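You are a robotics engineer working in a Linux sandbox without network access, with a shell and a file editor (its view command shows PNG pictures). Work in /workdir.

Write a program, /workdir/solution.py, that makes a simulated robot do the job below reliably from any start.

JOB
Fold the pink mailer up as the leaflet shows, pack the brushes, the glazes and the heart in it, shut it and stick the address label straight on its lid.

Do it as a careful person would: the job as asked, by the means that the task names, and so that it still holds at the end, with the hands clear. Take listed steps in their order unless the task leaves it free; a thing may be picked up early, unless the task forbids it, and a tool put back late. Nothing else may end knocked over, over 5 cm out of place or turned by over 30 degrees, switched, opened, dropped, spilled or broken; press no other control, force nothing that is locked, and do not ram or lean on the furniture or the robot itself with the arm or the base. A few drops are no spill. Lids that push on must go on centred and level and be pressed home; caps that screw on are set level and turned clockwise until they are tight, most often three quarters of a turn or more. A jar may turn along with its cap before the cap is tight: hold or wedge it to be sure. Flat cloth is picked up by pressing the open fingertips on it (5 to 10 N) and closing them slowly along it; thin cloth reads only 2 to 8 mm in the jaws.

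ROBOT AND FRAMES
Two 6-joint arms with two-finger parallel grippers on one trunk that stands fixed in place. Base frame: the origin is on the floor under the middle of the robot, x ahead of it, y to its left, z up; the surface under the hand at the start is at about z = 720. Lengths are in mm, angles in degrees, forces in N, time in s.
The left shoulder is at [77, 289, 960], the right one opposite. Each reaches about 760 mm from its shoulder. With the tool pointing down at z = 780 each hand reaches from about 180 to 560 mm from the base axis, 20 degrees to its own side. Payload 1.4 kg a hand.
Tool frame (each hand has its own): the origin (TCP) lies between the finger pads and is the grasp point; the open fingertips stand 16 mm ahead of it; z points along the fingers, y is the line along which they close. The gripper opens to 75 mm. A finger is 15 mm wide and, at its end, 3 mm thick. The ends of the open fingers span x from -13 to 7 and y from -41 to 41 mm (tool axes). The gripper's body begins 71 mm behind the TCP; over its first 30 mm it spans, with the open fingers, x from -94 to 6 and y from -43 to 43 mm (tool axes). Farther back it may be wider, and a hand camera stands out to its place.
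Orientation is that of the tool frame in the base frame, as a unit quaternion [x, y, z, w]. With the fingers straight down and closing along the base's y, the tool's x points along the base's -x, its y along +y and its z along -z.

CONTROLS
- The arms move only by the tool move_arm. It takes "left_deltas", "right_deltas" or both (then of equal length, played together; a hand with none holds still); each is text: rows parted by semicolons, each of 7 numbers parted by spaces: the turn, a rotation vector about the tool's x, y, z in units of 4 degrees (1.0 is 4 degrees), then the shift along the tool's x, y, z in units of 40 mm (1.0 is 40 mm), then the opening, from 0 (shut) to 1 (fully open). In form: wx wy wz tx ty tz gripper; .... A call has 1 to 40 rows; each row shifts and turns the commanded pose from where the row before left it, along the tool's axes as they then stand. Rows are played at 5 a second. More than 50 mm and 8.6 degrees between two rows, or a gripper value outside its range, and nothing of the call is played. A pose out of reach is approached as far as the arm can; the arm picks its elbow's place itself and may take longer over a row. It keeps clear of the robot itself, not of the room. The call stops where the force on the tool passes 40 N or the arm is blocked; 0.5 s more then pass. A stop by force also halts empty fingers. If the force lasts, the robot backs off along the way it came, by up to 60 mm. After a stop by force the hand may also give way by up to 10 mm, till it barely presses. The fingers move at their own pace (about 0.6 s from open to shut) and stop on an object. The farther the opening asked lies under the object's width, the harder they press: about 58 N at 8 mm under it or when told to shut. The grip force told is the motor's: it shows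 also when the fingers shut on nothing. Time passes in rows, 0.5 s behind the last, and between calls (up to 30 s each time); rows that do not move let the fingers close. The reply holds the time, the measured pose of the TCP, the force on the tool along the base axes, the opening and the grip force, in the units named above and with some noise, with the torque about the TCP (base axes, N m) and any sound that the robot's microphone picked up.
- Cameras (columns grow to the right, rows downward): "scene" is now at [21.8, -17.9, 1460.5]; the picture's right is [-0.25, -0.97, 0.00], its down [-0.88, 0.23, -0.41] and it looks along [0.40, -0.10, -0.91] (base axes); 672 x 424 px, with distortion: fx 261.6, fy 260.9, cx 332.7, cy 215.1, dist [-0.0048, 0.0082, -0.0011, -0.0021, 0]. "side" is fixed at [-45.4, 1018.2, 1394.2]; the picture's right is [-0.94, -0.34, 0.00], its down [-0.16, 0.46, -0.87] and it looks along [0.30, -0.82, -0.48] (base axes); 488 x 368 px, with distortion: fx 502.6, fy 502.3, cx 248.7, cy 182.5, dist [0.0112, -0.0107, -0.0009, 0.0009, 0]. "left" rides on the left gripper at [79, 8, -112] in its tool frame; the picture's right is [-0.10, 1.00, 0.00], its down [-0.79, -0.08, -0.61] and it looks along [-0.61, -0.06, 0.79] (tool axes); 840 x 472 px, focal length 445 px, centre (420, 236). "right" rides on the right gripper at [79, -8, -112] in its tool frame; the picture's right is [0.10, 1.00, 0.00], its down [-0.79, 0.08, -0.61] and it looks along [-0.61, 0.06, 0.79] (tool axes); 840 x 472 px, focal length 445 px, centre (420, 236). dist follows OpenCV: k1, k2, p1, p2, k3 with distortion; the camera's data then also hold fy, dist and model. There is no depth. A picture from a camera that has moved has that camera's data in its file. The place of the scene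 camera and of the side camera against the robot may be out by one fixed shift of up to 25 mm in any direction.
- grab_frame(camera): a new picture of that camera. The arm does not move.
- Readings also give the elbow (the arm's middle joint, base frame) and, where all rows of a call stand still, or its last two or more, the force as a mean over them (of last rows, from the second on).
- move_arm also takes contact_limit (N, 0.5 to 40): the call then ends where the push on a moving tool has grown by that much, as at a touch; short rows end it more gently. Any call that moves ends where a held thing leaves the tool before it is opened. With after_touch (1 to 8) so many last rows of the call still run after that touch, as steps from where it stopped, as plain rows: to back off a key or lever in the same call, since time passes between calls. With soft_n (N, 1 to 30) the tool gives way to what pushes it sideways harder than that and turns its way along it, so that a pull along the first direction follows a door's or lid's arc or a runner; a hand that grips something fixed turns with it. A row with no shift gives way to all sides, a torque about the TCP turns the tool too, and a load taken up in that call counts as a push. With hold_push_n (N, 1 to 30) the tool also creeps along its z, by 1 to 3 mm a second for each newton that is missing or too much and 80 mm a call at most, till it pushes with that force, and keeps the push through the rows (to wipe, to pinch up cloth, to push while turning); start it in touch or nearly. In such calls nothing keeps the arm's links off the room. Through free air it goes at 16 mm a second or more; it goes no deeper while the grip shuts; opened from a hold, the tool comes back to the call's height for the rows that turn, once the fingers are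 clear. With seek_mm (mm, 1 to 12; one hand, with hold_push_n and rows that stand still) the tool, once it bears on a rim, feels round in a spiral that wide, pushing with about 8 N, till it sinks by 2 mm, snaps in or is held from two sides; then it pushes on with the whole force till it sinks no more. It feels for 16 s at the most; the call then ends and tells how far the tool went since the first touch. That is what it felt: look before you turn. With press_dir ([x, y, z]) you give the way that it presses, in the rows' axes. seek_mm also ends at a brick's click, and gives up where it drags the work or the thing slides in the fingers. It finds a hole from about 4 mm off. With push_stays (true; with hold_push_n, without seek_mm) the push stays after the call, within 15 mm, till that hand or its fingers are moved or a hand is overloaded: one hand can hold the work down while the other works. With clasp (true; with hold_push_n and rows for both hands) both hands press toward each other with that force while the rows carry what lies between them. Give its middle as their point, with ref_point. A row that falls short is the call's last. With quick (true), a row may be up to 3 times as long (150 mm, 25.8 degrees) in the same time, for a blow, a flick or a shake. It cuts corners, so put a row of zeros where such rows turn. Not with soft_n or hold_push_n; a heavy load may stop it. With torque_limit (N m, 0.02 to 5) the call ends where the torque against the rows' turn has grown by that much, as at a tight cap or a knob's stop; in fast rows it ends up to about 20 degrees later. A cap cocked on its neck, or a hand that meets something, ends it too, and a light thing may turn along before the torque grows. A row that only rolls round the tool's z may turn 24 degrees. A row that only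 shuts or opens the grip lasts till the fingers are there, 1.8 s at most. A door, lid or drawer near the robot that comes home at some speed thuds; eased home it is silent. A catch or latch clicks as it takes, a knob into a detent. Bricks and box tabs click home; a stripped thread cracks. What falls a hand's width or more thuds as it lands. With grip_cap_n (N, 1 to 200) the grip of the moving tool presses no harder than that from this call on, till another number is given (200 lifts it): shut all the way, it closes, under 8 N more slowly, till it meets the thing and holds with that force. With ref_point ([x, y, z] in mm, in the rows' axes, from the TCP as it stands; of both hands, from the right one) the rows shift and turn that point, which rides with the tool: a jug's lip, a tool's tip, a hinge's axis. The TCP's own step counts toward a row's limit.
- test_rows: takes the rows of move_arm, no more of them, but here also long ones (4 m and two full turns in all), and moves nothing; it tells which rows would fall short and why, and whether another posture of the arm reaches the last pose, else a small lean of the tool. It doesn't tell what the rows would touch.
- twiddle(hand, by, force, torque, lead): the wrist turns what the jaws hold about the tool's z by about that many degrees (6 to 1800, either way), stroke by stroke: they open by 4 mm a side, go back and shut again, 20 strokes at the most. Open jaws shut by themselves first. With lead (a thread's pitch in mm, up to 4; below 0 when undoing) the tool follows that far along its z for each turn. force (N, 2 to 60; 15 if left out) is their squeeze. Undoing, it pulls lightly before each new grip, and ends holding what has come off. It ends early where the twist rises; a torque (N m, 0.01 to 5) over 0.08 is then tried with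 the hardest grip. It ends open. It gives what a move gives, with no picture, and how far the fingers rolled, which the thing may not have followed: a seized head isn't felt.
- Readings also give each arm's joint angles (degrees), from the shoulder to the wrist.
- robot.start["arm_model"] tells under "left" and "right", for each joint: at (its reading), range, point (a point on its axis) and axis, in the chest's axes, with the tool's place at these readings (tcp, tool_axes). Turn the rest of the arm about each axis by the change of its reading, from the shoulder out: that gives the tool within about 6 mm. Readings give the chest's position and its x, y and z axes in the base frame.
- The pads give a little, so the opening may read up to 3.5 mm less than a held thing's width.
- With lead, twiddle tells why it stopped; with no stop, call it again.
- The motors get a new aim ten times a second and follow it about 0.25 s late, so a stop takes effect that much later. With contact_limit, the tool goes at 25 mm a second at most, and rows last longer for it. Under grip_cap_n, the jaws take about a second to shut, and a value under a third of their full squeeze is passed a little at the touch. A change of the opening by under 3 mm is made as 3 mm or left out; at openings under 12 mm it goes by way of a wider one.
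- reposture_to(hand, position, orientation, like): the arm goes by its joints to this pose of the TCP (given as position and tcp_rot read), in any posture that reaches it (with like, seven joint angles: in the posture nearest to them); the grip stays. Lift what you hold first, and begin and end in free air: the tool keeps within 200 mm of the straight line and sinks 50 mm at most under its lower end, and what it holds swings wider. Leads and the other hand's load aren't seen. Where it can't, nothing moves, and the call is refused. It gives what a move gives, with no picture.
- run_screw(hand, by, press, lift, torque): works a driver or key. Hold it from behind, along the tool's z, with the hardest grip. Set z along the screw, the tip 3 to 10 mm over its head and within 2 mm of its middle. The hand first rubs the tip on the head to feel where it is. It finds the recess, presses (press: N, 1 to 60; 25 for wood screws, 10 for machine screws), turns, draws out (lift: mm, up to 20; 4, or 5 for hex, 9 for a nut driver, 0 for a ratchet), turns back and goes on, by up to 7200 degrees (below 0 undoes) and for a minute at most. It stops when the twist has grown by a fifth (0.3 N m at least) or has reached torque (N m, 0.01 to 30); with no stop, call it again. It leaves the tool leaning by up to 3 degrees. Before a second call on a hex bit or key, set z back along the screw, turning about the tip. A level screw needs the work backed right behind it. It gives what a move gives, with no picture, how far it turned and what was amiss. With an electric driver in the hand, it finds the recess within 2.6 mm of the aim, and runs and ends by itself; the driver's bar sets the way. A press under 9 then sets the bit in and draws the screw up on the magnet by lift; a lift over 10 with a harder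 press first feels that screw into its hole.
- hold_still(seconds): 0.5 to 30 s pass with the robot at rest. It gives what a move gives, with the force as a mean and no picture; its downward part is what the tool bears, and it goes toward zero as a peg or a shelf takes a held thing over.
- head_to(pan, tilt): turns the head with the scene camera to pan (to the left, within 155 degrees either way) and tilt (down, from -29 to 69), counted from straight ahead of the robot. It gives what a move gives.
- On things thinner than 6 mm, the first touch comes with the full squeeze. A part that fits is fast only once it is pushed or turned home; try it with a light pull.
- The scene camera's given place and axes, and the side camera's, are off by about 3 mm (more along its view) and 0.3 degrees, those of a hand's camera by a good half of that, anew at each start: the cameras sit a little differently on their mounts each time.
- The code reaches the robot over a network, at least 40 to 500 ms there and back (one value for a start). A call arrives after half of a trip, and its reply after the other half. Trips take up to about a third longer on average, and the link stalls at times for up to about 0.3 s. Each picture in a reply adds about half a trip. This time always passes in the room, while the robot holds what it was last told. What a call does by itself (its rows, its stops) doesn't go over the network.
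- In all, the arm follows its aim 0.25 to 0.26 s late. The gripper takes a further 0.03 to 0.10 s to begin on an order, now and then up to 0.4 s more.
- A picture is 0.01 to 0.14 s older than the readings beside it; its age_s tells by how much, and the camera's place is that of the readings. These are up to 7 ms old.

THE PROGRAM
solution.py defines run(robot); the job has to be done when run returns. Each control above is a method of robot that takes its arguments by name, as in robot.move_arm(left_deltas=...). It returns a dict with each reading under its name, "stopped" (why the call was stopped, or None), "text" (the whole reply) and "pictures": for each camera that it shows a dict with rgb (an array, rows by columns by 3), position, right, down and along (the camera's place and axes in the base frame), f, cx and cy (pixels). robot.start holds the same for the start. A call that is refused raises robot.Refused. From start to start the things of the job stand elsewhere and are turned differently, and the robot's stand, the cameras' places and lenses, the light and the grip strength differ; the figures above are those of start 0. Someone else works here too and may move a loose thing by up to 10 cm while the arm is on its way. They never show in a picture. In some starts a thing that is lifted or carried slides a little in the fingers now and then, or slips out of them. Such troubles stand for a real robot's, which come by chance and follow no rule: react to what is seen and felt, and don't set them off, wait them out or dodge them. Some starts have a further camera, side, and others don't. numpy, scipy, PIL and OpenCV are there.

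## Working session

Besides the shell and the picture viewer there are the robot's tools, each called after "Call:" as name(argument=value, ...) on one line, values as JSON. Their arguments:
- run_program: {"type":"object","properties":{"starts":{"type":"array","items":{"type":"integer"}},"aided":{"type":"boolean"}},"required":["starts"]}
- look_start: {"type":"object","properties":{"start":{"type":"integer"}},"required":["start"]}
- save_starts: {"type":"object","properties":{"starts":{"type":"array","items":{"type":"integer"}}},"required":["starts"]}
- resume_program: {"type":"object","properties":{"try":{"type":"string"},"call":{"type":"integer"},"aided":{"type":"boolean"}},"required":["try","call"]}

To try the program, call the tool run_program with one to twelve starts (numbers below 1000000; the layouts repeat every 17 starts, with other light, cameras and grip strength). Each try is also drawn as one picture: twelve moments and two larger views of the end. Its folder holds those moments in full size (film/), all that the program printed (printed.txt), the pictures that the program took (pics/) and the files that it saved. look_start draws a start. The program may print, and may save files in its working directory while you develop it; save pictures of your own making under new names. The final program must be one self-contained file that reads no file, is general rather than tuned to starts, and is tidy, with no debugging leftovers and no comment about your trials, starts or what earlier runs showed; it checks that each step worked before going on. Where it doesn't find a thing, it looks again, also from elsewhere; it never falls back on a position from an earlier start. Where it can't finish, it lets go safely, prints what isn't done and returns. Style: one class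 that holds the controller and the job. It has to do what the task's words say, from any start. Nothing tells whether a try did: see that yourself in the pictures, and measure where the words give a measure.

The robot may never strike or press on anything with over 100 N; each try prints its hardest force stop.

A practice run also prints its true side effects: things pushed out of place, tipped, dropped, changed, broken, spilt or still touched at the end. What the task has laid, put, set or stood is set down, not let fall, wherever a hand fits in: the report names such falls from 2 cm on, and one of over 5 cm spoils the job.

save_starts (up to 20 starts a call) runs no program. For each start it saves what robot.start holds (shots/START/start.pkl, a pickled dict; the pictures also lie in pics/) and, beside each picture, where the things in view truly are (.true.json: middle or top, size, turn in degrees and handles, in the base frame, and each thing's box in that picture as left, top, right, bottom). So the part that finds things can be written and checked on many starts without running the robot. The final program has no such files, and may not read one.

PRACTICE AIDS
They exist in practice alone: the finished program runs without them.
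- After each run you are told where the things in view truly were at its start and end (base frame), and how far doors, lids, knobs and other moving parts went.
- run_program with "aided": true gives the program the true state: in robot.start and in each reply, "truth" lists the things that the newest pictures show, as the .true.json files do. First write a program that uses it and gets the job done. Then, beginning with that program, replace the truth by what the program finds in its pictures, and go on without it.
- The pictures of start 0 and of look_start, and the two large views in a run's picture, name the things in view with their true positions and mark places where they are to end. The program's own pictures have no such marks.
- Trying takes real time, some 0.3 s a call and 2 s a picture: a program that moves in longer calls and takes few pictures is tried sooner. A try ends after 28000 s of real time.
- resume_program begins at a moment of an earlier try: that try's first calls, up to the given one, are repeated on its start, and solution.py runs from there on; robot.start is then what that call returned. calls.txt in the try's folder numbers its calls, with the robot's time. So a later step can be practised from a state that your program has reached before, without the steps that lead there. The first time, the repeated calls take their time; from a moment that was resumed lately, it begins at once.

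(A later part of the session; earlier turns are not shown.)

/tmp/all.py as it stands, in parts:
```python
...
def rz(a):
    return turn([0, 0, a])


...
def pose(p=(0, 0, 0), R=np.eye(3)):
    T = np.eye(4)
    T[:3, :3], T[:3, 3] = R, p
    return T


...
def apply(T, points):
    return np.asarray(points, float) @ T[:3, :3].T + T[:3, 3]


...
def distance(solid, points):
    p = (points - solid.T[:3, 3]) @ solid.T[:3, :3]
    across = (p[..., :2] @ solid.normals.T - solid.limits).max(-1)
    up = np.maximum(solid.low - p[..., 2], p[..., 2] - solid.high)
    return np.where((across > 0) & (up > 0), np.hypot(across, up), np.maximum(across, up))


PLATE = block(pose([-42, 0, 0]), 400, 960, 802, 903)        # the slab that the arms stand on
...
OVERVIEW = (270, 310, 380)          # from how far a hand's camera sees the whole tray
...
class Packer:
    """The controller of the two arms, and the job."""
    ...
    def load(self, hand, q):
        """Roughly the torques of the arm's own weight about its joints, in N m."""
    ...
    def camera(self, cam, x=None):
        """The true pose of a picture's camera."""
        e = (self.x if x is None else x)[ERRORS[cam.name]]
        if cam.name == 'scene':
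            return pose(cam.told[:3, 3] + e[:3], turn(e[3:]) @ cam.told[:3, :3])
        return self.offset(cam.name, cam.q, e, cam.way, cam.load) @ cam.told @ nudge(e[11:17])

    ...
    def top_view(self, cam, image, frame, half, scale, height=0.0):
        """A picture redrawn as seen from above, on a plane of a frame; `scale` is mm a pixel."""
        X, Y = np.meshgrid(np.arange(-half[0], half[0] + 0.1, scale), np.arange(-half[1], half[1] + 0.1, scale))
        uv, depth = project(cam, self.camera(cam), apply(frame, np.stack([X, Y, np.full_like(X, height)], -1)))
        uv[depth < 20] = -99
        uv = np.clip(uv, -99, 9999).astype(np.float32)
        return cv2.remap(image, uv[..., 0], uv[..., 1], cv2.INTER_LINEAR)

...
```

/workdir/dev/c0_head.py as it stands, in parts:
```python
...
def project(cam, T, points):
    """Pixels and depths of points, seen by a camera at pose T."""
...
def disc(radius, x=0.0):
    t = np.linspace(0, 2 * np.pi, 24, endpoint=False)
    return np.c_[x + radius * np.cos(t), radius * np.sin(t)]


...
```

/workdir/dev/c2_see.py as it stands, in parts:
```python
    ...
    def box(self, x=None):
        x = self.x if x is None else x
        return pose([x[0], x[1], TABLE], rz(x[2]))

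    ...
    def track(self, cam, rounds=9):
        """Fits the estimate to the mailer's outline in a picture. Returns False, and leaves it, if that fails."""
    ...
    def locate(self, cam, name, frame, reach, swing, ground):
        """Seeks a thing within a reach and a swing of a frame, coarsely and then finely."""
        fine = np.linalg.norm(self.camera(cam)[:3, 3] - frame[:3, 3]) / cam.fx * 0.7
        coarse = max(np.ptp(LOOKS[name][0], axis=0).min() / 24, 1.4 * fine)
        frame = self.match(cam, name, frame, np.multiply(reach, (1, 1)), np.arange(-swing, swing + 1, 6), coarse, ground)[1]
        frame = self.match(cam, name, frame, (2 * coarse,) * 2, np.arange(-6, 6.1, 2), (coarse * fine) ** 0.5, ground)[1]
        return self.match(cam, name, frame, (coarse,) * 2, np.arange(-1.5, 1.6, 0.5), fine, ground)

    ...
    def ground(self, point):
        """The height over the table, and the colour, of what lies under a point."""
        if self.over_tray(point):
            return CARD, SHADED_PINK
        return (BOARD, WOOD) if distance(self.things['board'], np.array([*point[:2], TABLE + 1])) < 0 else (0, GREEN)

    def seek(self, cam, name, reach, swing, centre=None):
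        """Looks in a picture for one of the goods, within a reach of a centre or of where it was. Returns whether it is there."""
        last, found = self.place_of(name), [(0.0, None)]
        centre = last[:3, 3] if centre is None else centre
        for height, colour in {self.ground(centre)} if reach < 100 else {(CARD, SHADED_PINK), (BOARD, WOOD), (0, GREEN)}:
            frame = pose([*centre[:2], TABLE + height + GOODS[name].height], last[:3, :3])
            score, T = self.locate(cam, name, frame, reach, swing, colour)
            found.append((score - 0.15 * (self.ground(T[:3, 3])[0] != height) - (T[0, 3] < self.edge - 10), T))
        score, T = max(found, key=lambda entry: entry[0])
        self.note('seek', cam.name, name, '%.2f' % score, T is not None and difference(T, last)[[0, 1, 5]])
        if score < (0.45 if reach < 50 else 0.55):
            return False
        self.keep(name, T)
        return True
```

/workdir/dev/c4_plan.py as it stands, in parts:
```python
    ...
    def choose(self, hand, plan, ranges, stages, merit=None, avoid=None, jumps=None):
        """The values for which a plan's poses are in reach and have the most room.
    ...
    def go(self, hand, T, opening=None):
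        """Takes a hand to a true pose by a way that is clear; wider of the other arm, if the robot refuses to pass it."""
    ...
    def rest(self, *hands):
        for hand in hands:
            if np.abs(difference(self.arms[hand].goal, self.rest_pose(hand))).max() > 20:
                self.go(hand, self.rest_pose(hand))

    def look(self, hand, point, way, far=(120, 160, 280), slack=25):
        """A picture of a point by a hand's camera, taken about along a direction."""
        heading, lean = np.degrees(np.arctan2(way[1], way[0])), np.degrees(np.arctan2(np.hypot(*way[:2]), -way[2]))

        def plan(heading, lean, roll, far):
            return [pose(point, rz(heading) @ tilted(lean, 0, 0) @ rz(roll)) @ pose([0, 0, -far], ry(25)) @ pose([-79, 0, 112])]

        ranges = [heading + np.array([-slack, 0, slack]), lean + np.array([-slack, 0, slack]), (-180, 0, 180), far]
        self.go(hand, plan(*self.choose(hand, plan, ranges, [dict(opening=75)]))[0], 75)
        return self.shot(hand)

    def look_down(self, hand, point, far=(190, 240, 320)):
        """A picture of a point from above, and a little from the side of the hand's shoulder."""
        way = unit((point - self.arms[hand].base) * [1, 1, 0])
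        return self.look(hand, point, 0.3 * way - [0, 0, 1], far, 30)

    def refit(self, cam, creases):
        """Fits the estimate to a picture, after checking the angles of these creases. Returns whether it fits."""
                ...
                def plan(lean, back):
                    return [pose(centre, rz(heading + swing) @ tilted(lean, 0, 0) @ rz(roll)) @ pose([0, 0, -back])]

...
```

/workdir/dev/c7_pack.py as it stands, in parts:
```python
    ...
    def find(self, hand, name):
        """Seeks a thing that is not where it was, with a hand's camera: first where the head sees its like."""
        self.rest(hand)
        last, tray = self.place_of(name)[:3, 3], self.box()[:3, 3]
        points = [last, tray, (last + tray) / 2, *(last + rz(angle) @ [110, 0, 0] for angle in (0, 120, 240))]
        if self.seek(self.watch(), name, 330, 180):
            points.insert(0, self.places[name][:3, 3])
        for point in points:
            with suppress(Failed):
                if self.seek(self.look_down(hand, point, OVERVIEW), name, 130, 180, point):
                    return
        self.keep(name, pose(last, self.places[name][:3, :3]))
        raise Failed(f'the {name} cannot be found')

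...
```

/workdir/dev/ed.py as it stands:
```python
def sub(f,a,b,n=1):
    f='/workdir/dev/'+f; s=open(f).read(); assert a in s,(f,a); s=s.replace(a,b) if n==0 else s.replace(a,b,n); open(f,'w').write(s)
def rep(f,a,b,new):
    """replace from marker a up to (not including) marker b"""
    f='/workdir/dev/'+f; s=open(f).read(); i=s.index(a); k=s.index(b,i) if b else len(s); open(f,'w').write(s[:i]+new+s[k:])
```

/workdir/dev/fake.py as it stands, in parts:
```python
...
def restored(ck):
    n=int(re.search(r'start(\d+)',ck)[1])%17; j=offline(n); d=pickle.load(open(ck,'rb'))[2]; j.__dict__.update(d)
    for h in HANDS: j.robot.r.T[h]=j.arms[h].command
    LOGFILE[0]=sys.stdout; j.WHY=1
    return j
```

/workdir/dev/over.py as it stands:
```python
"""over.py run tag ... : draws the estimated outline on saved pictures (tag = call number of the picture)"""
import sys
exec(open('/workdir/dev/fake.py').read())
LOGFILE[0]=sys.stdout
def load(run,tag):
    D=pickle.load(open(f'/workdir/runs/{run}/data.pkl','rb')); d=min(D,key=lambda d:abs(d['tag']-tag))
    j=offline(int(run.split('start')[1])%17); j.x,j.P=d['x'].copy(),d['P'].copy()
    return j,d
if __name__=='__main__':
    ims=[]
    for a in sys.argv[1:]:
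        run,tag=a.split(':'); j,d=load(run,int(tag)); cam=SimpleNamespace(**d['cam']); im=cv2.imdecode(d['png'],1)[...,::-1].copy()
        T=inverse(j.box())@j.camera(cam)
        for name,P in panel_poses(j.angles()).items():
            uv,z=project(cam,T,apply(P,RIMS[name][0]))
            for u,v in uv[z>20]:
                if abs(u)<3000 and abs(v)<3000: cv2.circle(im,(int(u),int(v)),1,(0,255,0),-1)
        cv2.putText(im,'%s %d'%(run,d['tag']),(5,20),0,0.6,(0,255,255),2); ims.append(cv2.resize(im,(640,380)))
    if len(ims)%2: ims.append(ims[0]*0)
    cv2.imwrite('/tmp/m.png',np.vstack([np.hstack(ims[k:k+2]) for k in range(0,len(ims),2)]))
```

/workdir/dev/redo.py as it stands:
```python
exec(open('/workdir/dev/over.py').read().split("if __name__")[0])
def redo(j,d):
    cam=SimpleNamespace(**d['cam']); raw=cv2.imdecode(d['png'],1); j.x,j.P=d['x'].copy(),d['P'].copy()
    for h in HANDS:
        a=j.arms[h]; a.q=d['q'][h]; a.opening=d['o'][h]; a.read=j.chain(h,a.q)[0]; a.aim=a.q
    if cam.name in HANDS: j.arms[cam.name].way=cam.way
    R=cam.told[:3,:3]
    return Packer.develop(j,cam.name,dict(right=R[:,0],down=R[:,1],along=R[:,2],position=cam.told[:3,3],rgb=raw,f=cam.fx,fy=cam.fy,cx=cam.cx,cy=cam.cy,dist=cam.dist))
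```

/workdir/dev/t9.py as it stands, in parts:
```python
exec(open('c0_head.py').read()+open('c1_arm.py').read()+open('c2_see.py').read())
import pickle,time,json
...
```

```bash
cd /workdir; cat dev/c9_job.py; cat dev/harness.py | head -150
```

```text
    # ------------------------------------------------------------ the job

    def recover(self, *creases):
        """Takes both hands away and sees how the mailer and these creases stand."""
        for hand in sorted(HANDS, key=lambda hand: hand == self.carrier):
            self.withdraw(hand)
        self.loosen(10, 5)
        self.watch(*creases)

    def until_done(self, what, todo, make_step, wish, creases=(), tries=6):
        """Repeats a step until `todo` no longer names any hands that it is left to."""
        for _ in range(tries):
            if not todo():
                break
            try:
                self.perform(make_step, todo(), wish)
            except Failed as trouble:
                self.note('TROUBLE', what, trouble, where(trouble))
                self.recover(*creases)
            self.say('STEP ' + what)
        if todo():
            raise Failed(what + ' did not work')
        self.mark(what.replace(' ', '_'))

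    def bend(self, panel, least, make_step, wish, tries=6):
        """Repeats a step until a panel in the middle, or the two of its kind, stay bent by this much."""
        creases = {hand: panel if panel in PANELS else f'{hand} {panel}' for hand in HANDS}
        self.until_done(f'bending the {panel} by {least} degrees',
                        lambda: [hand for hand, name in creases.items() if self.angles()[name] < least or name in self.unfinished],
                        make_step, wish, sorted(set(creases.values())), tries)

    def unrolled(self):
        return [hand for hand in HANDS if hand not in self.seated]

    def fold_walls(self):
        """Rolls both side walls; one hand holds the mailer while the other one works."""
        for _ in range(8):
            todo = self.unrolled()
            if not todo:
                break
            try:
                if len(todo) == 1:
                    self.perform(self.roll, todo, 'second wall')
                elif self.angles()['back'] < 20 and not self.carrier:
                    self.perform(lambda hand: self.raise_back(hand, 64, 30), HANDS, 'back')
                else:
                    self.perform(self.roll, [OTHER[self.carrier]] if self.carrier else todo, 'first wall')
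            except Failed as trouble:
                self.note('TROUBLE walls', trouble, where(trouble))
                x, P, raised = self.x.copy(), self.P.copy(), self.angles()['back'] > 15
                self.recover(*['back'] * (len(todo) == 2), *[f'{hand} {part}' for hand in todo for part in ('outer', 'inner')])
                if raised and self.angles()['back'] < 15:
                    self.x, self.P = x, P       # the blank has tipped onto its lid
                    self.expect({'back': 26}, 4)
            self.say('STEP roll')
            self.mark('wall%d' % len(self.unrolled()))
        if self.unrolled():
            raise Failed('rolling the side walls did not work')
        self.mark('tray')

    def fold(self):
        self.bend('back ear', 80, self.fold_back_ear, 'back ear')
        self.bend('front', 38, self.raise_front, 'front')
        self.bend('front', 66, self.overfold_front, 'overfold')
        self.bend('front ear', 80, self.fold_front_ear, 'front ear')
        self.bend('inner', 9, self.lift_inner_wall, 'side')
        self.fold_walls()
        self.fold_lid()

    def fold_lid(self):
        self.bend('wing', 80, self.fold_wing, 'lid')
        self.bend('flap', 68, self.fold_flap, 'lid')

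    def hands_for(self, name):
        hand = 'left' if self.place_of(name)[1, 3] > -60 else 'right'
        return [hand, OTHER[hand]] if name in self.stowed else [hand]

    def stow(self, name):
        """Brings a thing into the tray and into its row. After a trouble it is sought; after a fall it is set down anew."""
        self.leeway, self.fallen, lost = 0.0, False, False
        for _ in range(12):
            try:
                if lost:
                    self.find(self.hands_for(name)[0], name)
                fallen, self.fallen, lost = self.fallen, False, False
                if not fallen and self.lies_behind(name, GOODS[name].line - self.leeway):
                    break
                straight = self.lies_behind(name, -36) and abs(self.stowed[name][0, 0]) > 0.85
                step = self.nudge_back if straight and name != 'heart' and not fallen else self.pack
                self.perform(lambda hand: step(hand, name), self.hands_for(name), 'lid')
            except Failed as trouble:
                self.note('TROUBLE', name, trouble, where(trouble))
                self.recover()
                lost = True
            self.say('STEP ' + name)
        if name not in self.stowed:
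            raise Failed(f'packing the {name} did not work')
        self.mark('packed_' + name)

    def fill(self):
        for name in GOODS:
            self.stow(name)
        self.rest(*HANDS)

    def shut(self):
        for _ in range(5):
            with suppress(Failed):
                if self.angles()['lid'] < 30:
                    self.fold_lid()
                return self.bend('lid', 80, self.shut_lid, 'lid', tries=1)
        raise Failed('the lid does not stay shut')

    def label(self):
        self.until_done('laying the label', lambda: [] if self.label_laid else ['right'], self.stick_label, 'lid', tries=3)
        self.until_done('pressing the label on', lambda: [] if self.label_off else HANDS, self.press_label, 'lid', tries=2)
        if self.label_off[0] > 10 or self.label_off[1] > 5:
            print('The label is stuck %.0f mm and %.0f degrees off its place.' % self.label_off)

    def work(self):
        steps = [('find the things', self.survey), ('fold the mailer', self.fold), ('pack the goods', self.fill),
                 ('shut the lid', self.shut), ('stick the label on', self.label)]
        try:
            while steps:
                steps[0][1]()
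                steps.pop(0)
        except (Failed, self.robot.Refused) as trouble:
            print(f'Stopped: {trouble}. Not done:', ', '.join(name for name, _ in steps))
            for hand in HANDS:
                with suppress(Failed, self.robot.Refused):
                    self.withdraw(hand)
        else:
            print('The mailer is folded, packed, shut and labelled.')


def run(robot):
    Packer(robot).work()

import pickle, os, glob, json, time as _time, traceback
np.set_printoptions(precision=1, suppress=True, linewidth=220)
SHORT = {'front wall': 'F', 'back wall': 'B', 'lid': 'L', 'tuck flap': 'T', 'left front ear': 'lfe', 'left back ear': 'lbe', 'right front ear': 'rfe', 'right back ear': 'rbe',
         'left outer wall': 'lo', 'left wall top': 'lt', 'left inner wall': 'li', 'right outer wall': 'ro', 'right wall top': 'rt', 'right inner wall': 'ri', 'left lid wing': 'lw', 'right lid wing': 'rw'}
LONG = {'F': 'front', 'B': 'back', 'L': 'lid', 'T': 'flap', 'lfe': 'left front ear', 'lbe': 'left back ear', 'rfe': 'right front ear', 'rbe': 'right back ear', 'lo': 'left outer', 'lt': 'left top', 'li': 'left inner',
        'ro': 'right outer', 'rt': 'right top', 'ri': 'right inner', 'lw': 'left wing', 'rw': 'right wing'}
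LOGFILE, MOST = [None], [12]
def log(*a):
    if LOGFILE[0] is None: LOGFILE[0] = open('log.txt', 'w')
    print(*a, file=LOGFILE[0], flush=True)
class Counter:
    def __init__(s, robot, n=0): s.r, s.n, s.start, s.Refused, s.truth, s.pics = robot, n, robot.start, robot.Refused, {}, 0
    def __getattr__(s, k):
        def f(**kw):
            r = getattr(s.r, k)(**kw); s.n += 1
            if r.get('truth'):
                new = {t['name']: t for t in r['truth']}
                for wall in ('front', 'back'):
                    for side in ('left', 'right'):
                        e, m = new.get('pink mailer %s %s ear' % (side, wall)), new.get('pink mailer', s.truth.get('pink mailer'))
                        if e and m and 'pink mailer %s wall' % wall not in new:
                            a = np.array(e['axis']) * (1 if (side == 'left') == (wall == 'back') else -1); y = rz(m['yaw'])[:, 1] * (1 if wall == 'back' else -1)
                            new['pink mailer %s wall' % wall] = dict(now=np.degrees(np.arctan2(a[2], a @ y)))
                s.truth.update(new)
            if k != 'grab_frame' and k != 'test_rows':
                ex = [l for l in r['text'].split('\n') if l and not l.startswith(('left_', 'right_', 'chest', 'head', 'time', 'left joints', 'right joints'))]
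                ex = [l[:200] for l in ex if not l.startswith('stops so far')]
                if ex: log('  !%d' % s.n, ex)
                if 'would meet' in r['text']: log('   q', r['left_joint angles'], r['right_joint angles'], r['left_opening'], r['right_opening'])
            return r
        return f
class Dev(Packer):
    DATA, WHY, KEEP = [], 0, True
    def truth(self):
        T = self.robot.truth; out = []
        for k, v in SHORT.items():
            t = T.get('pink mailer ' + k)
            if t and abs(t['now']) > 1.5: out.append('%s%d' % (v, t['now']))
        m = T.get('pink mailer')
        return (('box%s y%d t%d ' % ([int(v) for v in m['centre']], m['yaw'], m['tilt'])) if m else '') + ' '.join(out)
    def belief(self):
        T = self.robot.truth; A = self.angles(); m = T.get('pink mailer')
        if not m: return 'est %s ' % self.x[:3] + ' '.join('%s%d' % (k, A[v]) for k, v in LONG.items() if abs(A[v]) > 1.5)
        off = ['%s%+d' % (v, A[LONG[v]] - T['pink mailer ' + k]['now']) for k, v in SHORT.items() if 'pink mailer ' + k in T and abs(A[LONG[v]] - T['pink mailer ' + k]['now']) > 4]
        return 'off %s ' % np.r_[self.x[:2] - m['centre'][:2], wrap(self.x[2] - m['yaw'])] + ' '.join(off)
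    def say(self, tag, *hands):
        s = '#%d t%d %s ' % (self.robot.n, self.reply['time'], tag)
        for h in hands:
            a = self.arms[h]; s += '%s miss%s F%s o%.0f ' % (h[0], self.miss(h), (self.box()[:3, :3].T @ a.force).round().astype(int), a.opening)
        t = self.truth().split(); old = getattr(self, 'told', []); self.told = t
        if not hands: log(s + '| ' + ' '.join(t), '|', self.belief(), self.goods()); return
        if t[:5] == old[:5]: t = t[5:]
        log(s + '| ' + ' '.join(w for w in t if w not in old[5:]))
    def mark(self, name):
        d = {k: v for k, v in self.__dict__.items() if k not in ('robot', 'reply')}
        pickle.dump((self.robot.n, self.reply['time'], d), open('ck_%s.pkl' % name, 'wb')); log('MARK', name, 'call', self.robot.n, 'time %d cpu %d' % (self.reply['time'], _time.process_time()))
    @classmethod
    def make(cls, robot, ck=None):
        if ck is None: return cls(Counter(robot))
        n, t, d = pickle.load(open(ck, 'rb')); j = cls.__new__(cls); j.__dict__.update(d); j.robot = Counter(robot, n); j.reply = robot.start; j.robot.truth = {'pink mailer': dict(centre=[*j.x[:2], 722], yaw=j.x[2], tilt=0)}; j.told = []
        j.__dict__.setdefault('clicks', 0); j.__dict__.setdefault('seated', {h for h in HANDS if j.angles()[h + ' outer'] > 80}); j.__dict__.setdefault('stowed', {}); j.__dict__.setdefault('leeway', 0.0); j.__dict__.setdefault('apart', APART); j.__dict__.setdefault('unfinished', set()); j.take(robot.start); j.__dict__.setdefault('label_laid', False); j.__dict__.setdefault('label_off', None)
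        j.__dict__.setdefault('fallen', False); j.__dict__.setdefault('aloof', ALOOF)
        for a in j.arms.values(): a.__dict__.setdefault('retreat', []); a.__dict__.setdefault('owed', np.zeros(3))
        return j
    def recover(self, *a):
        self.troubles = getattr(self, 'troubles', 0) + 1
        if self.troubles > MOST[0]: raise KeyboardInterrupt
        super().recover(*a)
    def note(self, *a): log(' ', *[np.array(v) if isinstance(v, (list, tuple)) else v for v in a])
    def tracked(self, cam, n, agree, x): log('  track', cam.name, n, '%.2f' % agree, 'moved', (x - self.x)[:3])
    def shot(self, name):
        cam = super().shot(name)
        if self.KEEP:
            Dev.DATA.append(dict(tag=self.robot.n, cam={k: v for k, v in cam.__dict__.items() if k not in ('rgb', 'light', 'pink', 'hidden', 'raw')}, png=cv2.imencode('.png', cam.raw)[1], x=self.x.copy(), P=self.P.copy(),
                                 truth=dict(self.robot.truth), q={h: self.arms[h].q for h in HANDS}, o={h: self.arms[h].opening for h in HANDS}, places=dict(self.places)))
        return cam
    def chosen(self, hand, plan, stages, avoid, room, v):
        if room < max(self.least, 0.5) and self.WHY: self.why(hand, plan(*v), stages, avoid, v, room)
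    def why(self, hand, poses, stages, avoid, v, room):
        q, m = self.true_joints(hand, np.array(poses)); out = []
        for k, st in enumerate(stages):
            c = self.clearance(hand, q[k:k + 1], avoid=avoid, **st)[0]; s = '%d:' % k
            if m[k] < 6: s += ' lim%.0f %s' % (m[k], q[k].astype(int))
            if c < 0.6:
                s += ' c%.1f' % c
                for n in [*PANELS, *self.things, 'plate']:
                    if self.clearance(hand, q[k:k + 1], avoid=avoid, **{**st, 'ignore': [*st.get('ignore', ()), n]})[0] > c + 0.01: s += ' ' + n; break
                else: s += ' arm' if self.clearance(hand, q[k:k + 1], avoid=np.array([[0, 0, 9e3, 1.]]), **st)[0] > c + 0.01 else ' table?'
            if len(s) > 3: out.append(s)
        log('    why', plan_name(), hand, np.array(v), 'room %.2f' % room, '; '.join(out)[:260])
    def goods(self):
        m = self.robot.truth.get('pink mailer')
        if not m: return ''
        B = inverse(pose([*m['centre'][:2], 720], rz(m['yaw'])))
        return '; '.join('%s %s y%d t%d' % (n[:3], apply(B, t['centre']), wrap(t['yaw'] - m['yaw']), t['tilt']) for n, t in self.robot.truth.items() if n in (*GOODS, 'address label') and np.abs(apply(B, t['centre'])[:2]).max() < 120)
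    def lab(self, tag, hand):
        if not self.robot.truth: return
        self.shot(hand); t = self.robot.truth.get('address label'); T = self.tool(hand); I = inverse(T)
        log('#%d' % self.robot.n, tag, 'label', t['centre'], 'yaw', t['yaw'], 'tilt', t['tilt'], t['foot_top_z'], 'tip', apply(T, [1.5, 0, TIP]), 'o%.1f' % self.arms[hand].opening, self.goods())
    def snap(self, *names):
        if self.KEEP: return [self.shot(n) for n in names]
    def done(self): pickle.dump(Dev.DATA, open('data.pkl', 'wb'))
def plan_name():
    return [f.name for f in traceback.extract_stack() if f.name not in ('why', 'chosen', 'choose', 'plan_name')][-1]
def where(e): return ' '.join('%s:%d' % (f.name, f.lineno) for f in traceback.extract_tb(e.__traceback__)[-5:])
def run(robot):
    j = Dev.make(robot, CK)
    try: experiment(j)
    except Failed as e:
        log('FAILED', e, where(e)); print('FAILED', e); j.snap('scene'); log(j.truth())
    except KeyboardInterrupt: print('too many troubles'); j.snap('scene')
    finally: j.done()
```

```bash
cd /workdir; sed -n 420,440p runs/083_start72/log.txt | cut -c1-220; grep -n "LOOKS" -A14 dev/c0_head.py | head -60; python3 - <<'E'
import pickle,cv2,numpy as np
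D=pickle.load(open('/workdir/runs/083_start72/data.pkl','rb'))
ims=[cv2.resize(cv2.cvtColor(cv2.imdecode(d['png'],1),cv2.COLOR_RGB2BGR),(630,354)) for d in D if 643<=d['tag']<=648]
print([(d['tag'],d['cam']['name']) for d in D if 640<=d['tag']<=650])
cv2.imwrite('/tmp/m.png',np.hstack(ims[-2:]))
E
```

```text
#637 t1549 STEP glazes | box[419, -33, 721] y-92 t0 F89 B89 L-34 T80 lfe89 lbe89 rfe90 rbe90 lo89 lt92 li86 ro89 rt87 ri92 lw92 rw91 | off [-2.  -1.   0.2] li+6 rt+4 bru [-0.5 43.  11. ] y-179 t0; gla [-0.6 16.  12. ] y-
MARK packed_glazes call 637 time 1549 cpu 105
  rehearsed lid left [417.  -34.  -91.8] 1.88 False
  TROUBLE heart there is no room for the left hand reach_for:2122 next_carry:2116 fetch_plan:2107 carry_plan:2079 choose:1062
  track scene 540 0.86 moved [-4.1  3.5  0.2]
#643 t1563 watched | box[419, -33, 721] y-92 t0 F89 B89 L-34 T80 lfe89 lbe89 rfe90 rbe90 lo89 lt92 li86 ro89 rt87 ri92 lw92 rw91 | off [-6.1  2.4  0.4] li+6 rt+4 bru [-0.5 43.  11. ] y-179 t0; gla [-0.6 16.  12. ] y-179 
#643 t1563 STEP heart | box[419, -33, 721] y-92 t0 F89 B89 L-34 T80 lfe89 lbe89 rfe90 rbe90 lo89 lt92 li86 ro89 rt87 ri92 lw92 rw91 | off [-6.1  2.4  0.4] li+6 rt+4 bru [-0.5 43.  11. ] y-179 t0; gla [-0.6 16.  12. ] y-1
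  track scene 539 0.86 moved [-0.1  0.2 -0.2]
#644 t1563 watched | box[419, -33, 721] y-92 t0 F89 B89 L-34 T80 lfe89 lbe89 rfe90 rbe90 lo89 lt92 li86 ro89 rt87 ri92 lw92 rw91 | off [-6.2  2.6  0.2] li+6 rt+4 bru [-0.5 43.  11. ] y-179 t0; gla [-0.6 16.  12. ] y-179 
  seek scene heart 0.55 [ 1.3  8.9 90.5]
  seek left heart 0.54 [  -8.9    7.7 -133. ]
  seek left heart 0.72 [ 206.  -390.4 -166.5]
MARK packed_heart call 648 time 1577 cpu 113
MARK bending_the_wing_by_80_degrees call 649 time 1585 cpu 113
MARK bending_the_flap_by_68_degrees call 649 time 1585 cpu 113
  label plan [-12.3  -0.   70.1  41. ] [159.6  15.3 -11.1]
  rehearsed lid left [412.8 -30.4 -91.8] 1.03 False
  track left 216 0.96 moved [ 0.2  0.3 -0.3]
#658 t1606 holds r miss[-0.  -3.  -1.7] F[ 0  1 11] o0 | 
#661 t1611 shut 123 80 l miss[ 0.   0.2 -1. ] F[-2 -3  0] o74 | 
#662 t1613 shut 102 80 l miss[-0.1  4.4 -2.5] F[2 3 0] o75 | B90 L-18 T81 ro90
314:LOOKS = make_looks()
315-BOARD, FEEDER = 10.0, 75.0      # heights of the goods' board and of the label's feeder
316-
317-
318-# ---------------------------------------------------------------- what is estimated
319-# One Gaussian estimate holds the mailer's place and creases and the errors of the cameras and arms.
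320-
321-BOX = slice(0, 3)
322-FOLDS = slice(3, 3 + len(CREASES))
323-ERRORS = {'scene': slice(FOLDS.stop, FOLDS.stop + 6),
324-          'left': slice(FOLDS.stop + 6, FOLDS.stop + 26),
325-          'right': slice(FOLDS.stop + 26, FOLDS.stop + 46)}
326-STATES = ERRORS['right'].stop
327-SCENE_SPREAD = [12, 12, 15, 0.3, 0.3, 0.3]
328-# An arm's errors: six joint offsets, shift and tilt of its base, the camera's mount, sag of the wrist.
[(643, 'scene'), (644, 'scene'), (646, 'left'), (648, 'left')]
```

View /tmp/m.png

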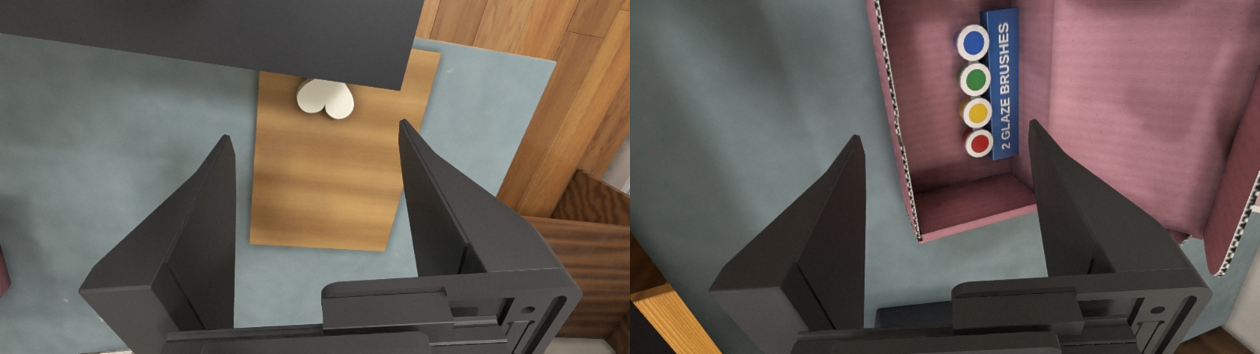

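```bash
cd /workdir; sed -n 60,100p dev/fake.py; cat > /tmp/h1.py <<'E'
exec(open('/workdir/dev/redo.py').read())
import glob
for run in sorted(glob.glob('/workdir/runs/083_start*')):
    D=pickle.load(open(run+'/data.pkl','rb')); ck=run+'/ck_packed_glazes.pkl'
    if not os.path.exists(ck): continue
    j=restored(ck); n0=pickle.load(open(ck,'rb'))[0]
    n1=pickle.load(open(run+'/ck_packed_heart.pkl','rb'))[0] if os.path.exists(run+'/ck_packed_heart.pkl') else n0+40
    out=[]
    for d in D:
        if n0<d['tag']<=n1 and 'heart' in d['truth']:
            cam=redo(j,d); t=d['truth']['heart']; T=pose([*t['centre'][:2],t['foot_top_z'][1]],rz(t['yaw']))
            v=j.top_view(cam,cam.rgb,T,(10,10),1.0).reshape(-1,3); w=(v.min(1)>0.7*v.max(1))&(v.mean(1)>70)
            out.append('%s %s %.2f'%(cam.name[0],np.median(v,0).astype(int),w.mean()))
    print(run[-2:],' | '.join(out))
E
python3 /tmp/h1.py 2>&1 | tail -15
```

```text
        if j.WORLD: j.things,j.places,j.edge=j.WORLD['things'],j.WORLD['places'],j.WORLD['edge']; j.x=j.WORLD['x']
def offline(n):
    j=Dry.make(Fake(n)); j.t0=time.process_time(); f=f'/workdir/dev/worlds/{n}.pkl'
    j.WORLD=pickle.load(open(f,'rb')) if os.path.exists(f) else None
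    return j
def restored(ck):
    n=int(re.search(r'start(\d+)',ck)[1])%17; j=offline(n); d=pickle.load(open(ck,'rb'))[2]; j.__dict__.update(d)
    for h in HANDS: j.robot.r.T[h]=j.arms[h].command
    LOGFILE[0]=sys.stdout; j.WHY=1
    return j
45 l [220 218 189] 1.00 | l [147 145 125] 1.00 | l [177 169 146] 1.00
57 l [190 181 154] 1.00 | l [193 182 154] 1.00 | l [122 116  99] 0.94 | l [159 146 121] 0.98
61 l [216 211 190] 1.00 | l [145 144 132] 1.00 | l [161 150 132] 1.00
64 l [254 246 210] 1.00 | l [203 197 170] 1.00 | l [215 197 165] 1.00
65 l [216 216 193] 1.00 | l [142 143 130] 1.00 | l [193 190 171] 1.00
67 l [204 190 155] 0.99 | l [144 137 115] 0.92 | l [231 218 185] 0.78
69 l [254 233 199] 1.00 | l [254 254 252] 1.00 | l [142 128 109] 1.00 | l [253 228 196] 1.00
71 l [196 193 172] 0.62 | l [96 83 79] 0.93 | l [118 116 103] 0.56
72 s [177 168 145] 1.00 | s [177 169 147] 1.00 | l [186 176 153] 0.99 | l [0 0 0] 0.00
73 l [169 163 138] 1.00 | l [254 254 231] 1.00 | l [124 123 107] 1.00 | l [187 182 159] 0.99
```

```bash
cd /workdir/dev; cat > /tmp/ed1.py <<'E'
from ed import *
sub('c2_see.py',"""            found.append((score - 0.15 * (self.ground(T[:3, 3])[0] != height) - (T[0, 3] < self.edge - 10), T))
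""","""            score -= 0.15 * (self.ground(T[:3, 3])[0] != height) + (T[0, 3] < self.edge - 10)
            found.append((score - 0.3 * (name == 'heart' and not self.looks_white(cam, T)), T))
""")
sub('c2_see.py',"""    def seek(self, cam, name, reach, swing, centre=None):
""","""    def looks_white(self, cam, T):
        \"\"\"Whether a picture shows mostly white about the middle of a thing's top.\"\"\"
        view = self.top_view(cam, cam.rgb, T, (10, 10), 1.0)
        return np.mean(view.min(-1) > np.maximum(0.68 * view.max(-1), 50)) > 0.55

    def seek(self, cam, name, reach, swing, centre=None):
""")
sub('c4_plan.py',"""        ranges = [heading + np.array([-slack, 0, slack]), lean + np.array([-slack, 0, slack]), (-180, 0, 180), far]
        self.go(hand, plan(*self.choose(hand, plan, ranges, [dict(opening=75)]))[0], 75)
""","""        def unhidden(*values):
            return 0.2 + distance(PLATE, np.linspace(point, apply(plan(*values)[0], [79, 0, -112]), 12)).min() / 50

        ranges = [heading + np.array([-slack, 0, slack]), lean + np.array([-slack, 0, slack]), (-180, 0, 180), far]
        self.go(hand, plan(*self.choose(hand, plan, ranges, [dict(opening=75)], unhidden))[0], 75)
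""")
sub('c7_pack.py',"""                if self.seek(self.look_down(hand, point, OVERVIEW), name, 130, 180, point):
                    return
""","""                cam = self.look_down(hand, point, OVERVIEW)
                if self.refit(cam, ()) and self.seek(cam, name, 130, 180, point):
                    return
""")
E
PYTHONPATH=. python3 /tmp/ed1.py; cd ..; cat > /tmp/h2.py <<'E'
exec(open('/workdir/dev/redo.py').read())
run='/workdir/runs/083_start72'; D=pickle.load(open(run+'/data.pkl','rb')); j=restored(run+'/ck_packed_glazes.pkl')
j.locate=lambda *a: Packer.locate(j,*a)
p=j.places['heart'].copy()
for d in D:
    if d['tag'] in (646,648):
        cam=redo(j,d); j.places['heart']=p; 
        if d['tag']==648: print(Packer.track(j,cam))
        print(Packer.seek(j,cam,'heart',130,180,p[:3,3] if d['tag']==646 else j.box()[:3,3]))
j=restored(run+'/ck_packed_glazes.pkl'); j.rest('left')
j.look_down('left',p[:3,3],OVERVIEW); print(p[:3,3], apply(j.arms['left'].goal,[79,0,-112]), j.room)
E
python3 /tmp/h2.py 2>&1 | tail
```

```text
  seek left heart 0.54 [  -8.9    7.7 -133. ]
False
  track left 182 0.99 moved [ 0.  -0.1 -0. ]
True
  seek left heart 0.72 [ 205.9 -390.3 -166.5]
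True
[193.3 407.9 747. ] [ 226.7  429.6 1054.8] 1.028222887463113
```

```bash
cd /workdir; grep -n "STEP glazes\|STEP brushes\|STEP heart\|TROUBLE\|packed\|nudged\|set l\|set r\|seek\|blocked" runs/083_start73/log.txt | tail -42 | sed -e 's/F[89][0-9] B.*| off/ off/' | cut -c1-230
```

```text
17:  seek scene brushes 0.87 [ 1.9  3.1 -4. ]
18:  seek scene heart 0.95 [10.2 15.6 -5. ]
333:  seek left brushes 0.92 [-1.5  3.8  0. ]
338:#526 t1368 set l miss[-1.5  1.7 -1. ] F[ 0 -1  2] o27 | 
340:  seek left brushes 0.88 [2.8 5.8 1. ]
341:#531 t1376 packed | box[419, -29, 721] y-89 t0  off [ 4.3 -1.9 -0.2] rfe-4 rbe-4 lt+7 li-7 rt+5 ri-4 bru [-5.8 14.1 11. ] y0 t0
342:#531 t1376 STEP brushes | box[419, -29, 721] y-89 t0  off [ 4.3 -1.9 -0.2] rfe-4 rbe-4 lt+7 li-7 rt+5 ri-4 bru [-5.8 14.1 11. ] y0 t0
345:#539 t1389 nudged l miss[ 0.8  0.9 -0.3] F[ 1  0 -1] o32 | box[422, -29, 722] y-89 t0
347:  seek left brushes 0.86 [-0.5 -1.9  1. ]
348:#543 t1395 packed | box[422, -29, 721] y-89 t0  off [ 3.6 -0.7 -0.4] rfe-4 rbe-4 lt+7 li-7 rt+6 ri-4 bru [-5.2 43.1 11. ] y0 t0
349:#543 t1395 STEP brushes | box[422, -29, 721] y-89 t0  off [ 3.6 -0.7 -0.4] rfe-4 rbe-4 lt+7 li-7 rt+6 ri-4 bru [-5.2 43.1 11. ] y0 t0
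350:MARK packed_brushes call 543 time 1395 cpu 115
352:  seek left glazes 0.75 [-0.2  8.3  1. ]
356:  TROUBLE glazes the left arm was stopped on its way stow:2480 perform:1301 pack:2194 approach:1310 go:1121
359:#561 t1434 STEP glazes | box[422, -29, 721] y-89 t0  off [ 3.  -1.1 -0.7] lbe-4 rfe-4 rbe-4 lt+7 li-7 rt+6 ri-4 bru [-5.2 43.1 11. ] y0 t0
362:  seek scene glazes 0.74 [ -3.7  -6.5 -12.5]
363:  seek left glazes 0.88 [-0.8  3.7  1.5]
365:  seek left glazes 0.80 [-0.5  0.9  0. ]
368:  TROUBLE glazes there is no clear way for the left hand perform:1301 pack:2194 approach:1310 go:1115 route:1106
371:#582 t1480 STEP glazes | box[422, -29, 721] y-89 t0  off [ 3.1 -1.1 -0.7] lfe-4 lbe-4 rfe-4 rbe-4 lt+7 li-7 rt+6 ri-4 bru [-5.2 43.1 11. ] y0 t0
374:  seek scene glazes 0.74 [ 5.6 -4.9 -0.5]
375:  seek left glazes 0.90 [-1.2  4.   0.5]
377:  seek left glazes 0.75 [2.  2.3 0. ]
382:#604 t1531 set l miss[-0.9 -2.9 -2.7] F[ 0 -1  2] o26 | box[421, -29, 721] y-89 t0
384:  seek left glazes 0.85 [-0.5  3.9  0. ]
385:#609 t1542 packed | box[422, -29, 721] y-89 t0  off [ 1.7 -1.5 -0.2] lfe-4 lbe-5 rfe-4 rbe-4 lt+7 li-7 rt+6 ri-4 bru [-5.2 44.1 11. ] y0 t0; gla [-5.   0.1 12. ] y0 t0
386:#609 t1542 STEP glazes | box[422, -29, 721] y-89 t0  off [ 1.7 -1.5 -0.2] lfe-4 lbe-5 rfe-4 rbe-4 lt+7 li-7 rt+6 ri-4 bru [-5.2 44.1 11. ] y0 t0; gla [-5.   0.1 12. ] y0 t0
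389:#617 t1557 nudged l miss[ 2.7 -0.3  0.4] F[1 0 0] o0 | box[423, -29, 721] y-89 t0
391:  seek left glazes 0.86 [0.5 1.8 0.5]
392:#621 t1566 packed | box[423, -29, 721] y-89 t0  off [ 1.2 -2.  -0.7] lfe-4 lbe-5 rfe-4 rbe-4 lt+8 li-7 rt+6 ri-4 bru [-5.2 43.1 11. ] y0 t0; gla [-5.7 16.1 12. ] y0 t0
393:#621 t1566 STEP glazes | box[423, -29, 721] y-89 t0  off [ 1.2 -2.  -0.7] lfe-4 lbe-5 rfe-4 rbe-4 lt+8 li-7 rt+6 ri-4 bru [-5.2 43.1 11. ] y0 t0; gla [-5.7 16.1 12. ] y0 t0
394:MARK packed_glazes call 621 time 1566 cpu 137
396:  seek left heart 0.63 [ 1.9 -4.6 -4. ]
400:#638 t1602 set l miss[-2.8 -4.  -3.7] F[1 0 2] o54 | 
401:#640 t1605 STEP heart | box[423, -29, 721] y-89 t0  off [ 1.2 -2.  -0.7] lfe-4 lbe-5 rfe-4 rbe-4 lt+8 li-7 rt+6 ri-4 bru [-5.2 43.1 11. ] y0 t0; gla [-5.7 16.1 12. ] y0 t0
403:  seek left heart 0.95 [-11.9   2.    0. ]
407:#655 t1635 set l miss[ 1.7 -2.   4. ] F[ 1 -2  3] o54 | 
409:  seek left heart 0.81 [ 7.4 -6.3 -6. ]
410:#660 t1642 packed | box[423, -29, 721] y-89 t0  off [ 1.  -1.9 -0.2] lfe-4 lbe-5 rfe-4 rbe-4 lt+8 li-7 rt+7 ri-4 bru [-5.2 43.1 11. ] y0 t0; gla [-5.7 16.1 12. ] y0 t0; hea [  2.7 -18.   21. ] y178 t24
411:#660 t1642 STEP heart | box[423, -29, 721] y-89 t0  off [ 1.  -1.9 -0.2] lfe-4 lbe-5 rfe-4 rbe-4 lt+8 li-7 rt+7 ri-4 bru [-5.2 43.1 11. ] y0 t0; gla [-5.7 16.1 12. ] y0 t0; hea [  2.7 -18.   21. ] y178 t24
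412:MARK packed_heart call 660 time 1642 cpu 143
```

```bash
cd /workdir; cat > /tmp/h3.py <<'E'
exec(open('/workdir/dev/redo.py').read())
run='/workdir/runs/083_start72'; D=pickle.load(open(run+'/data.pkl','rb')); j=restored(run+'/ck_packed_glazes.pkl')
j.locate=lambda *a: Packer.locate(j,*a)
d=[d for d in D if d['tag']==648][0]; cam=redo(j,d); Packer.seek(j,cam,'heart',130,180,j.box()[:3,3]); T=j.places['heart']; print(T[:3,3],j.stowed)
a=cam.raw.copy(); uv=project(cam,j.camera(cam),apply(T,np.c_[disc(23),np.zeros(len(disc(23)))]))[0]; cv2.polylines(a,[np.int32(uv)],True,(255,255,0),1)
print(np.median(j.top_view(cam,cam.rgb,T,(10,10),1.0),(0,1)))
D=pickle.load(open('/workdir/runs/083_start73/data.pkl','rb')); b=[cv2.imdecode(d['png'],1) for d in D if d['tag']==660][0]
D=pickle.load(open('/workdir/runs/083_start67/data.pkl','rb')); n=pickle.load(open('/workdir/runs/083_start67/ck_packed_heart.pkl','rb'))[0]; c=[cv2.imdecode(d['png'],1) for d in D if d['tag']==n][0]
cv2.imwrite('/tmp/m.png',cv2.cvtColor(np.hstack([a[:360,150:700],b[:360,150:700],c[:360,150:700]]),cv2.COLOR_RGB2BGR))
E
python3 /tmp/h3.py 2>&1 | tail; grep -n "GOODS = " -A12 dev/c0_head.py; grep -n "STEP heart\|STEP glazes\|set l\|set r\|seek.*heart" runs/083_start67/log.txt | tail -9 | sed -e 's/F[89][0-9] B.*| off/ off/' | cut -c1-230
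```

```text
       [ 0. ,  1. ,  0. , 44.5],
       [ 0. ,  0. ,  1. , 18.5],
       [ 0. ,  0. ,  0. ,  1. ]]), 'glazes': array([[ 1. , -0. ,  0. , -4.3],
       [ 0. ,  1. ,  0. , 13. ],
       [ 0. ,  0. ,  1. , 20.5],
       [ 0. ,  0. ,  0. ,  1. ]]), 'heart': array([[ -0.6,   0.8,   0. , -46.9],
       [ -0.8,  -0.6,   0. , -15. ],
       [  0. ,   0. ,   1. ,  19.5],
       [  0. ,   0. ,   0. ,   1. ]])}
[152.9 105.1 109.8]
278:GOODS = {
279-    'brushes': SimpleNamespace(length=130, width=28, height=16, handle=0, yaw=0, row=10, end=43.5, line=26),
280-    'glazes': SimpleNamespace(length=112, width=26, height=18, handle=0, yaw=0, row=1, end=16.5, line=1),
281-    'heart': SimpleNamespace(length=49, width=54, height=17, handle=-10, yaw=90, row=-26, end=-18, line=-53),
282-}
283-OVERVIEW = (270, 310, 380)          # from how far a hand's camera sees the whole tray
284-LABEL = pose([22, 2, 65.5])         # the label's place on the lid
285-NIP = np.array([0, -27.0, 0])       # where the fingertips pinch the label
286-VIEW = pose([30, 0, -70])           # from a grip back to where the hand's camera sees the whole thing between the fingers
287-
288-
289-# ---------------------------------------------------------------- how things look from above
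290-
18:  seek scene heart 0.95 [-9.7 12.5 -9.5]
402:#621 t1562 set l miss[-0.1 -0.3 -2.1] F[0 1 2] o28 | 
420:#652 t1623 set l miss[-0.6 -1.3 -2. ] F[-1  0  3] o26 | 
424:#657 t1630 STEP glazes | box[438, -10, 721] y-98 t0  off [-5.7  0.3  0. ] lfe-4 lbe-4 rfe-4 bru [ 3.5 39.9 11. ] y179 t0; gla [ 0.9  1.1 12. ] y-180 t0
431:#669 t1647 STEP glazes | box[440, -11, 721] y-97 t0  off [-6.2  0.6 -0.7] lfe-4 lbe-4 rfe-4 bru [ 3.1 40.7 11. ] y179 t0; gla [ 0.3 14.1 12. ] y179 t0
434:  seek left heart 0.90 [-0.6  1.7  0.5]
439:#688 t1685 set l miss[ 1.1 -1.4  1.4] F[-2 -5  4] o54 | box[443, -12, 721] y-97 t0
441:  seek left heart 0.77 [ 2.8 -2.8 -3. ]
443:#693 t1693 STEP heart | box[443, -12, 721] y-97 t0  off [-6.6 -0.1 -0. ] T+4 lfe-4 lbe-4 rfe-4 bru [ 3.8 42.8 11. ] y-180 t0; gla [ 1.1 15.3 12. ] y-180 t0; hea [ -0.3 -22.2  20. ] y-180 t22
```

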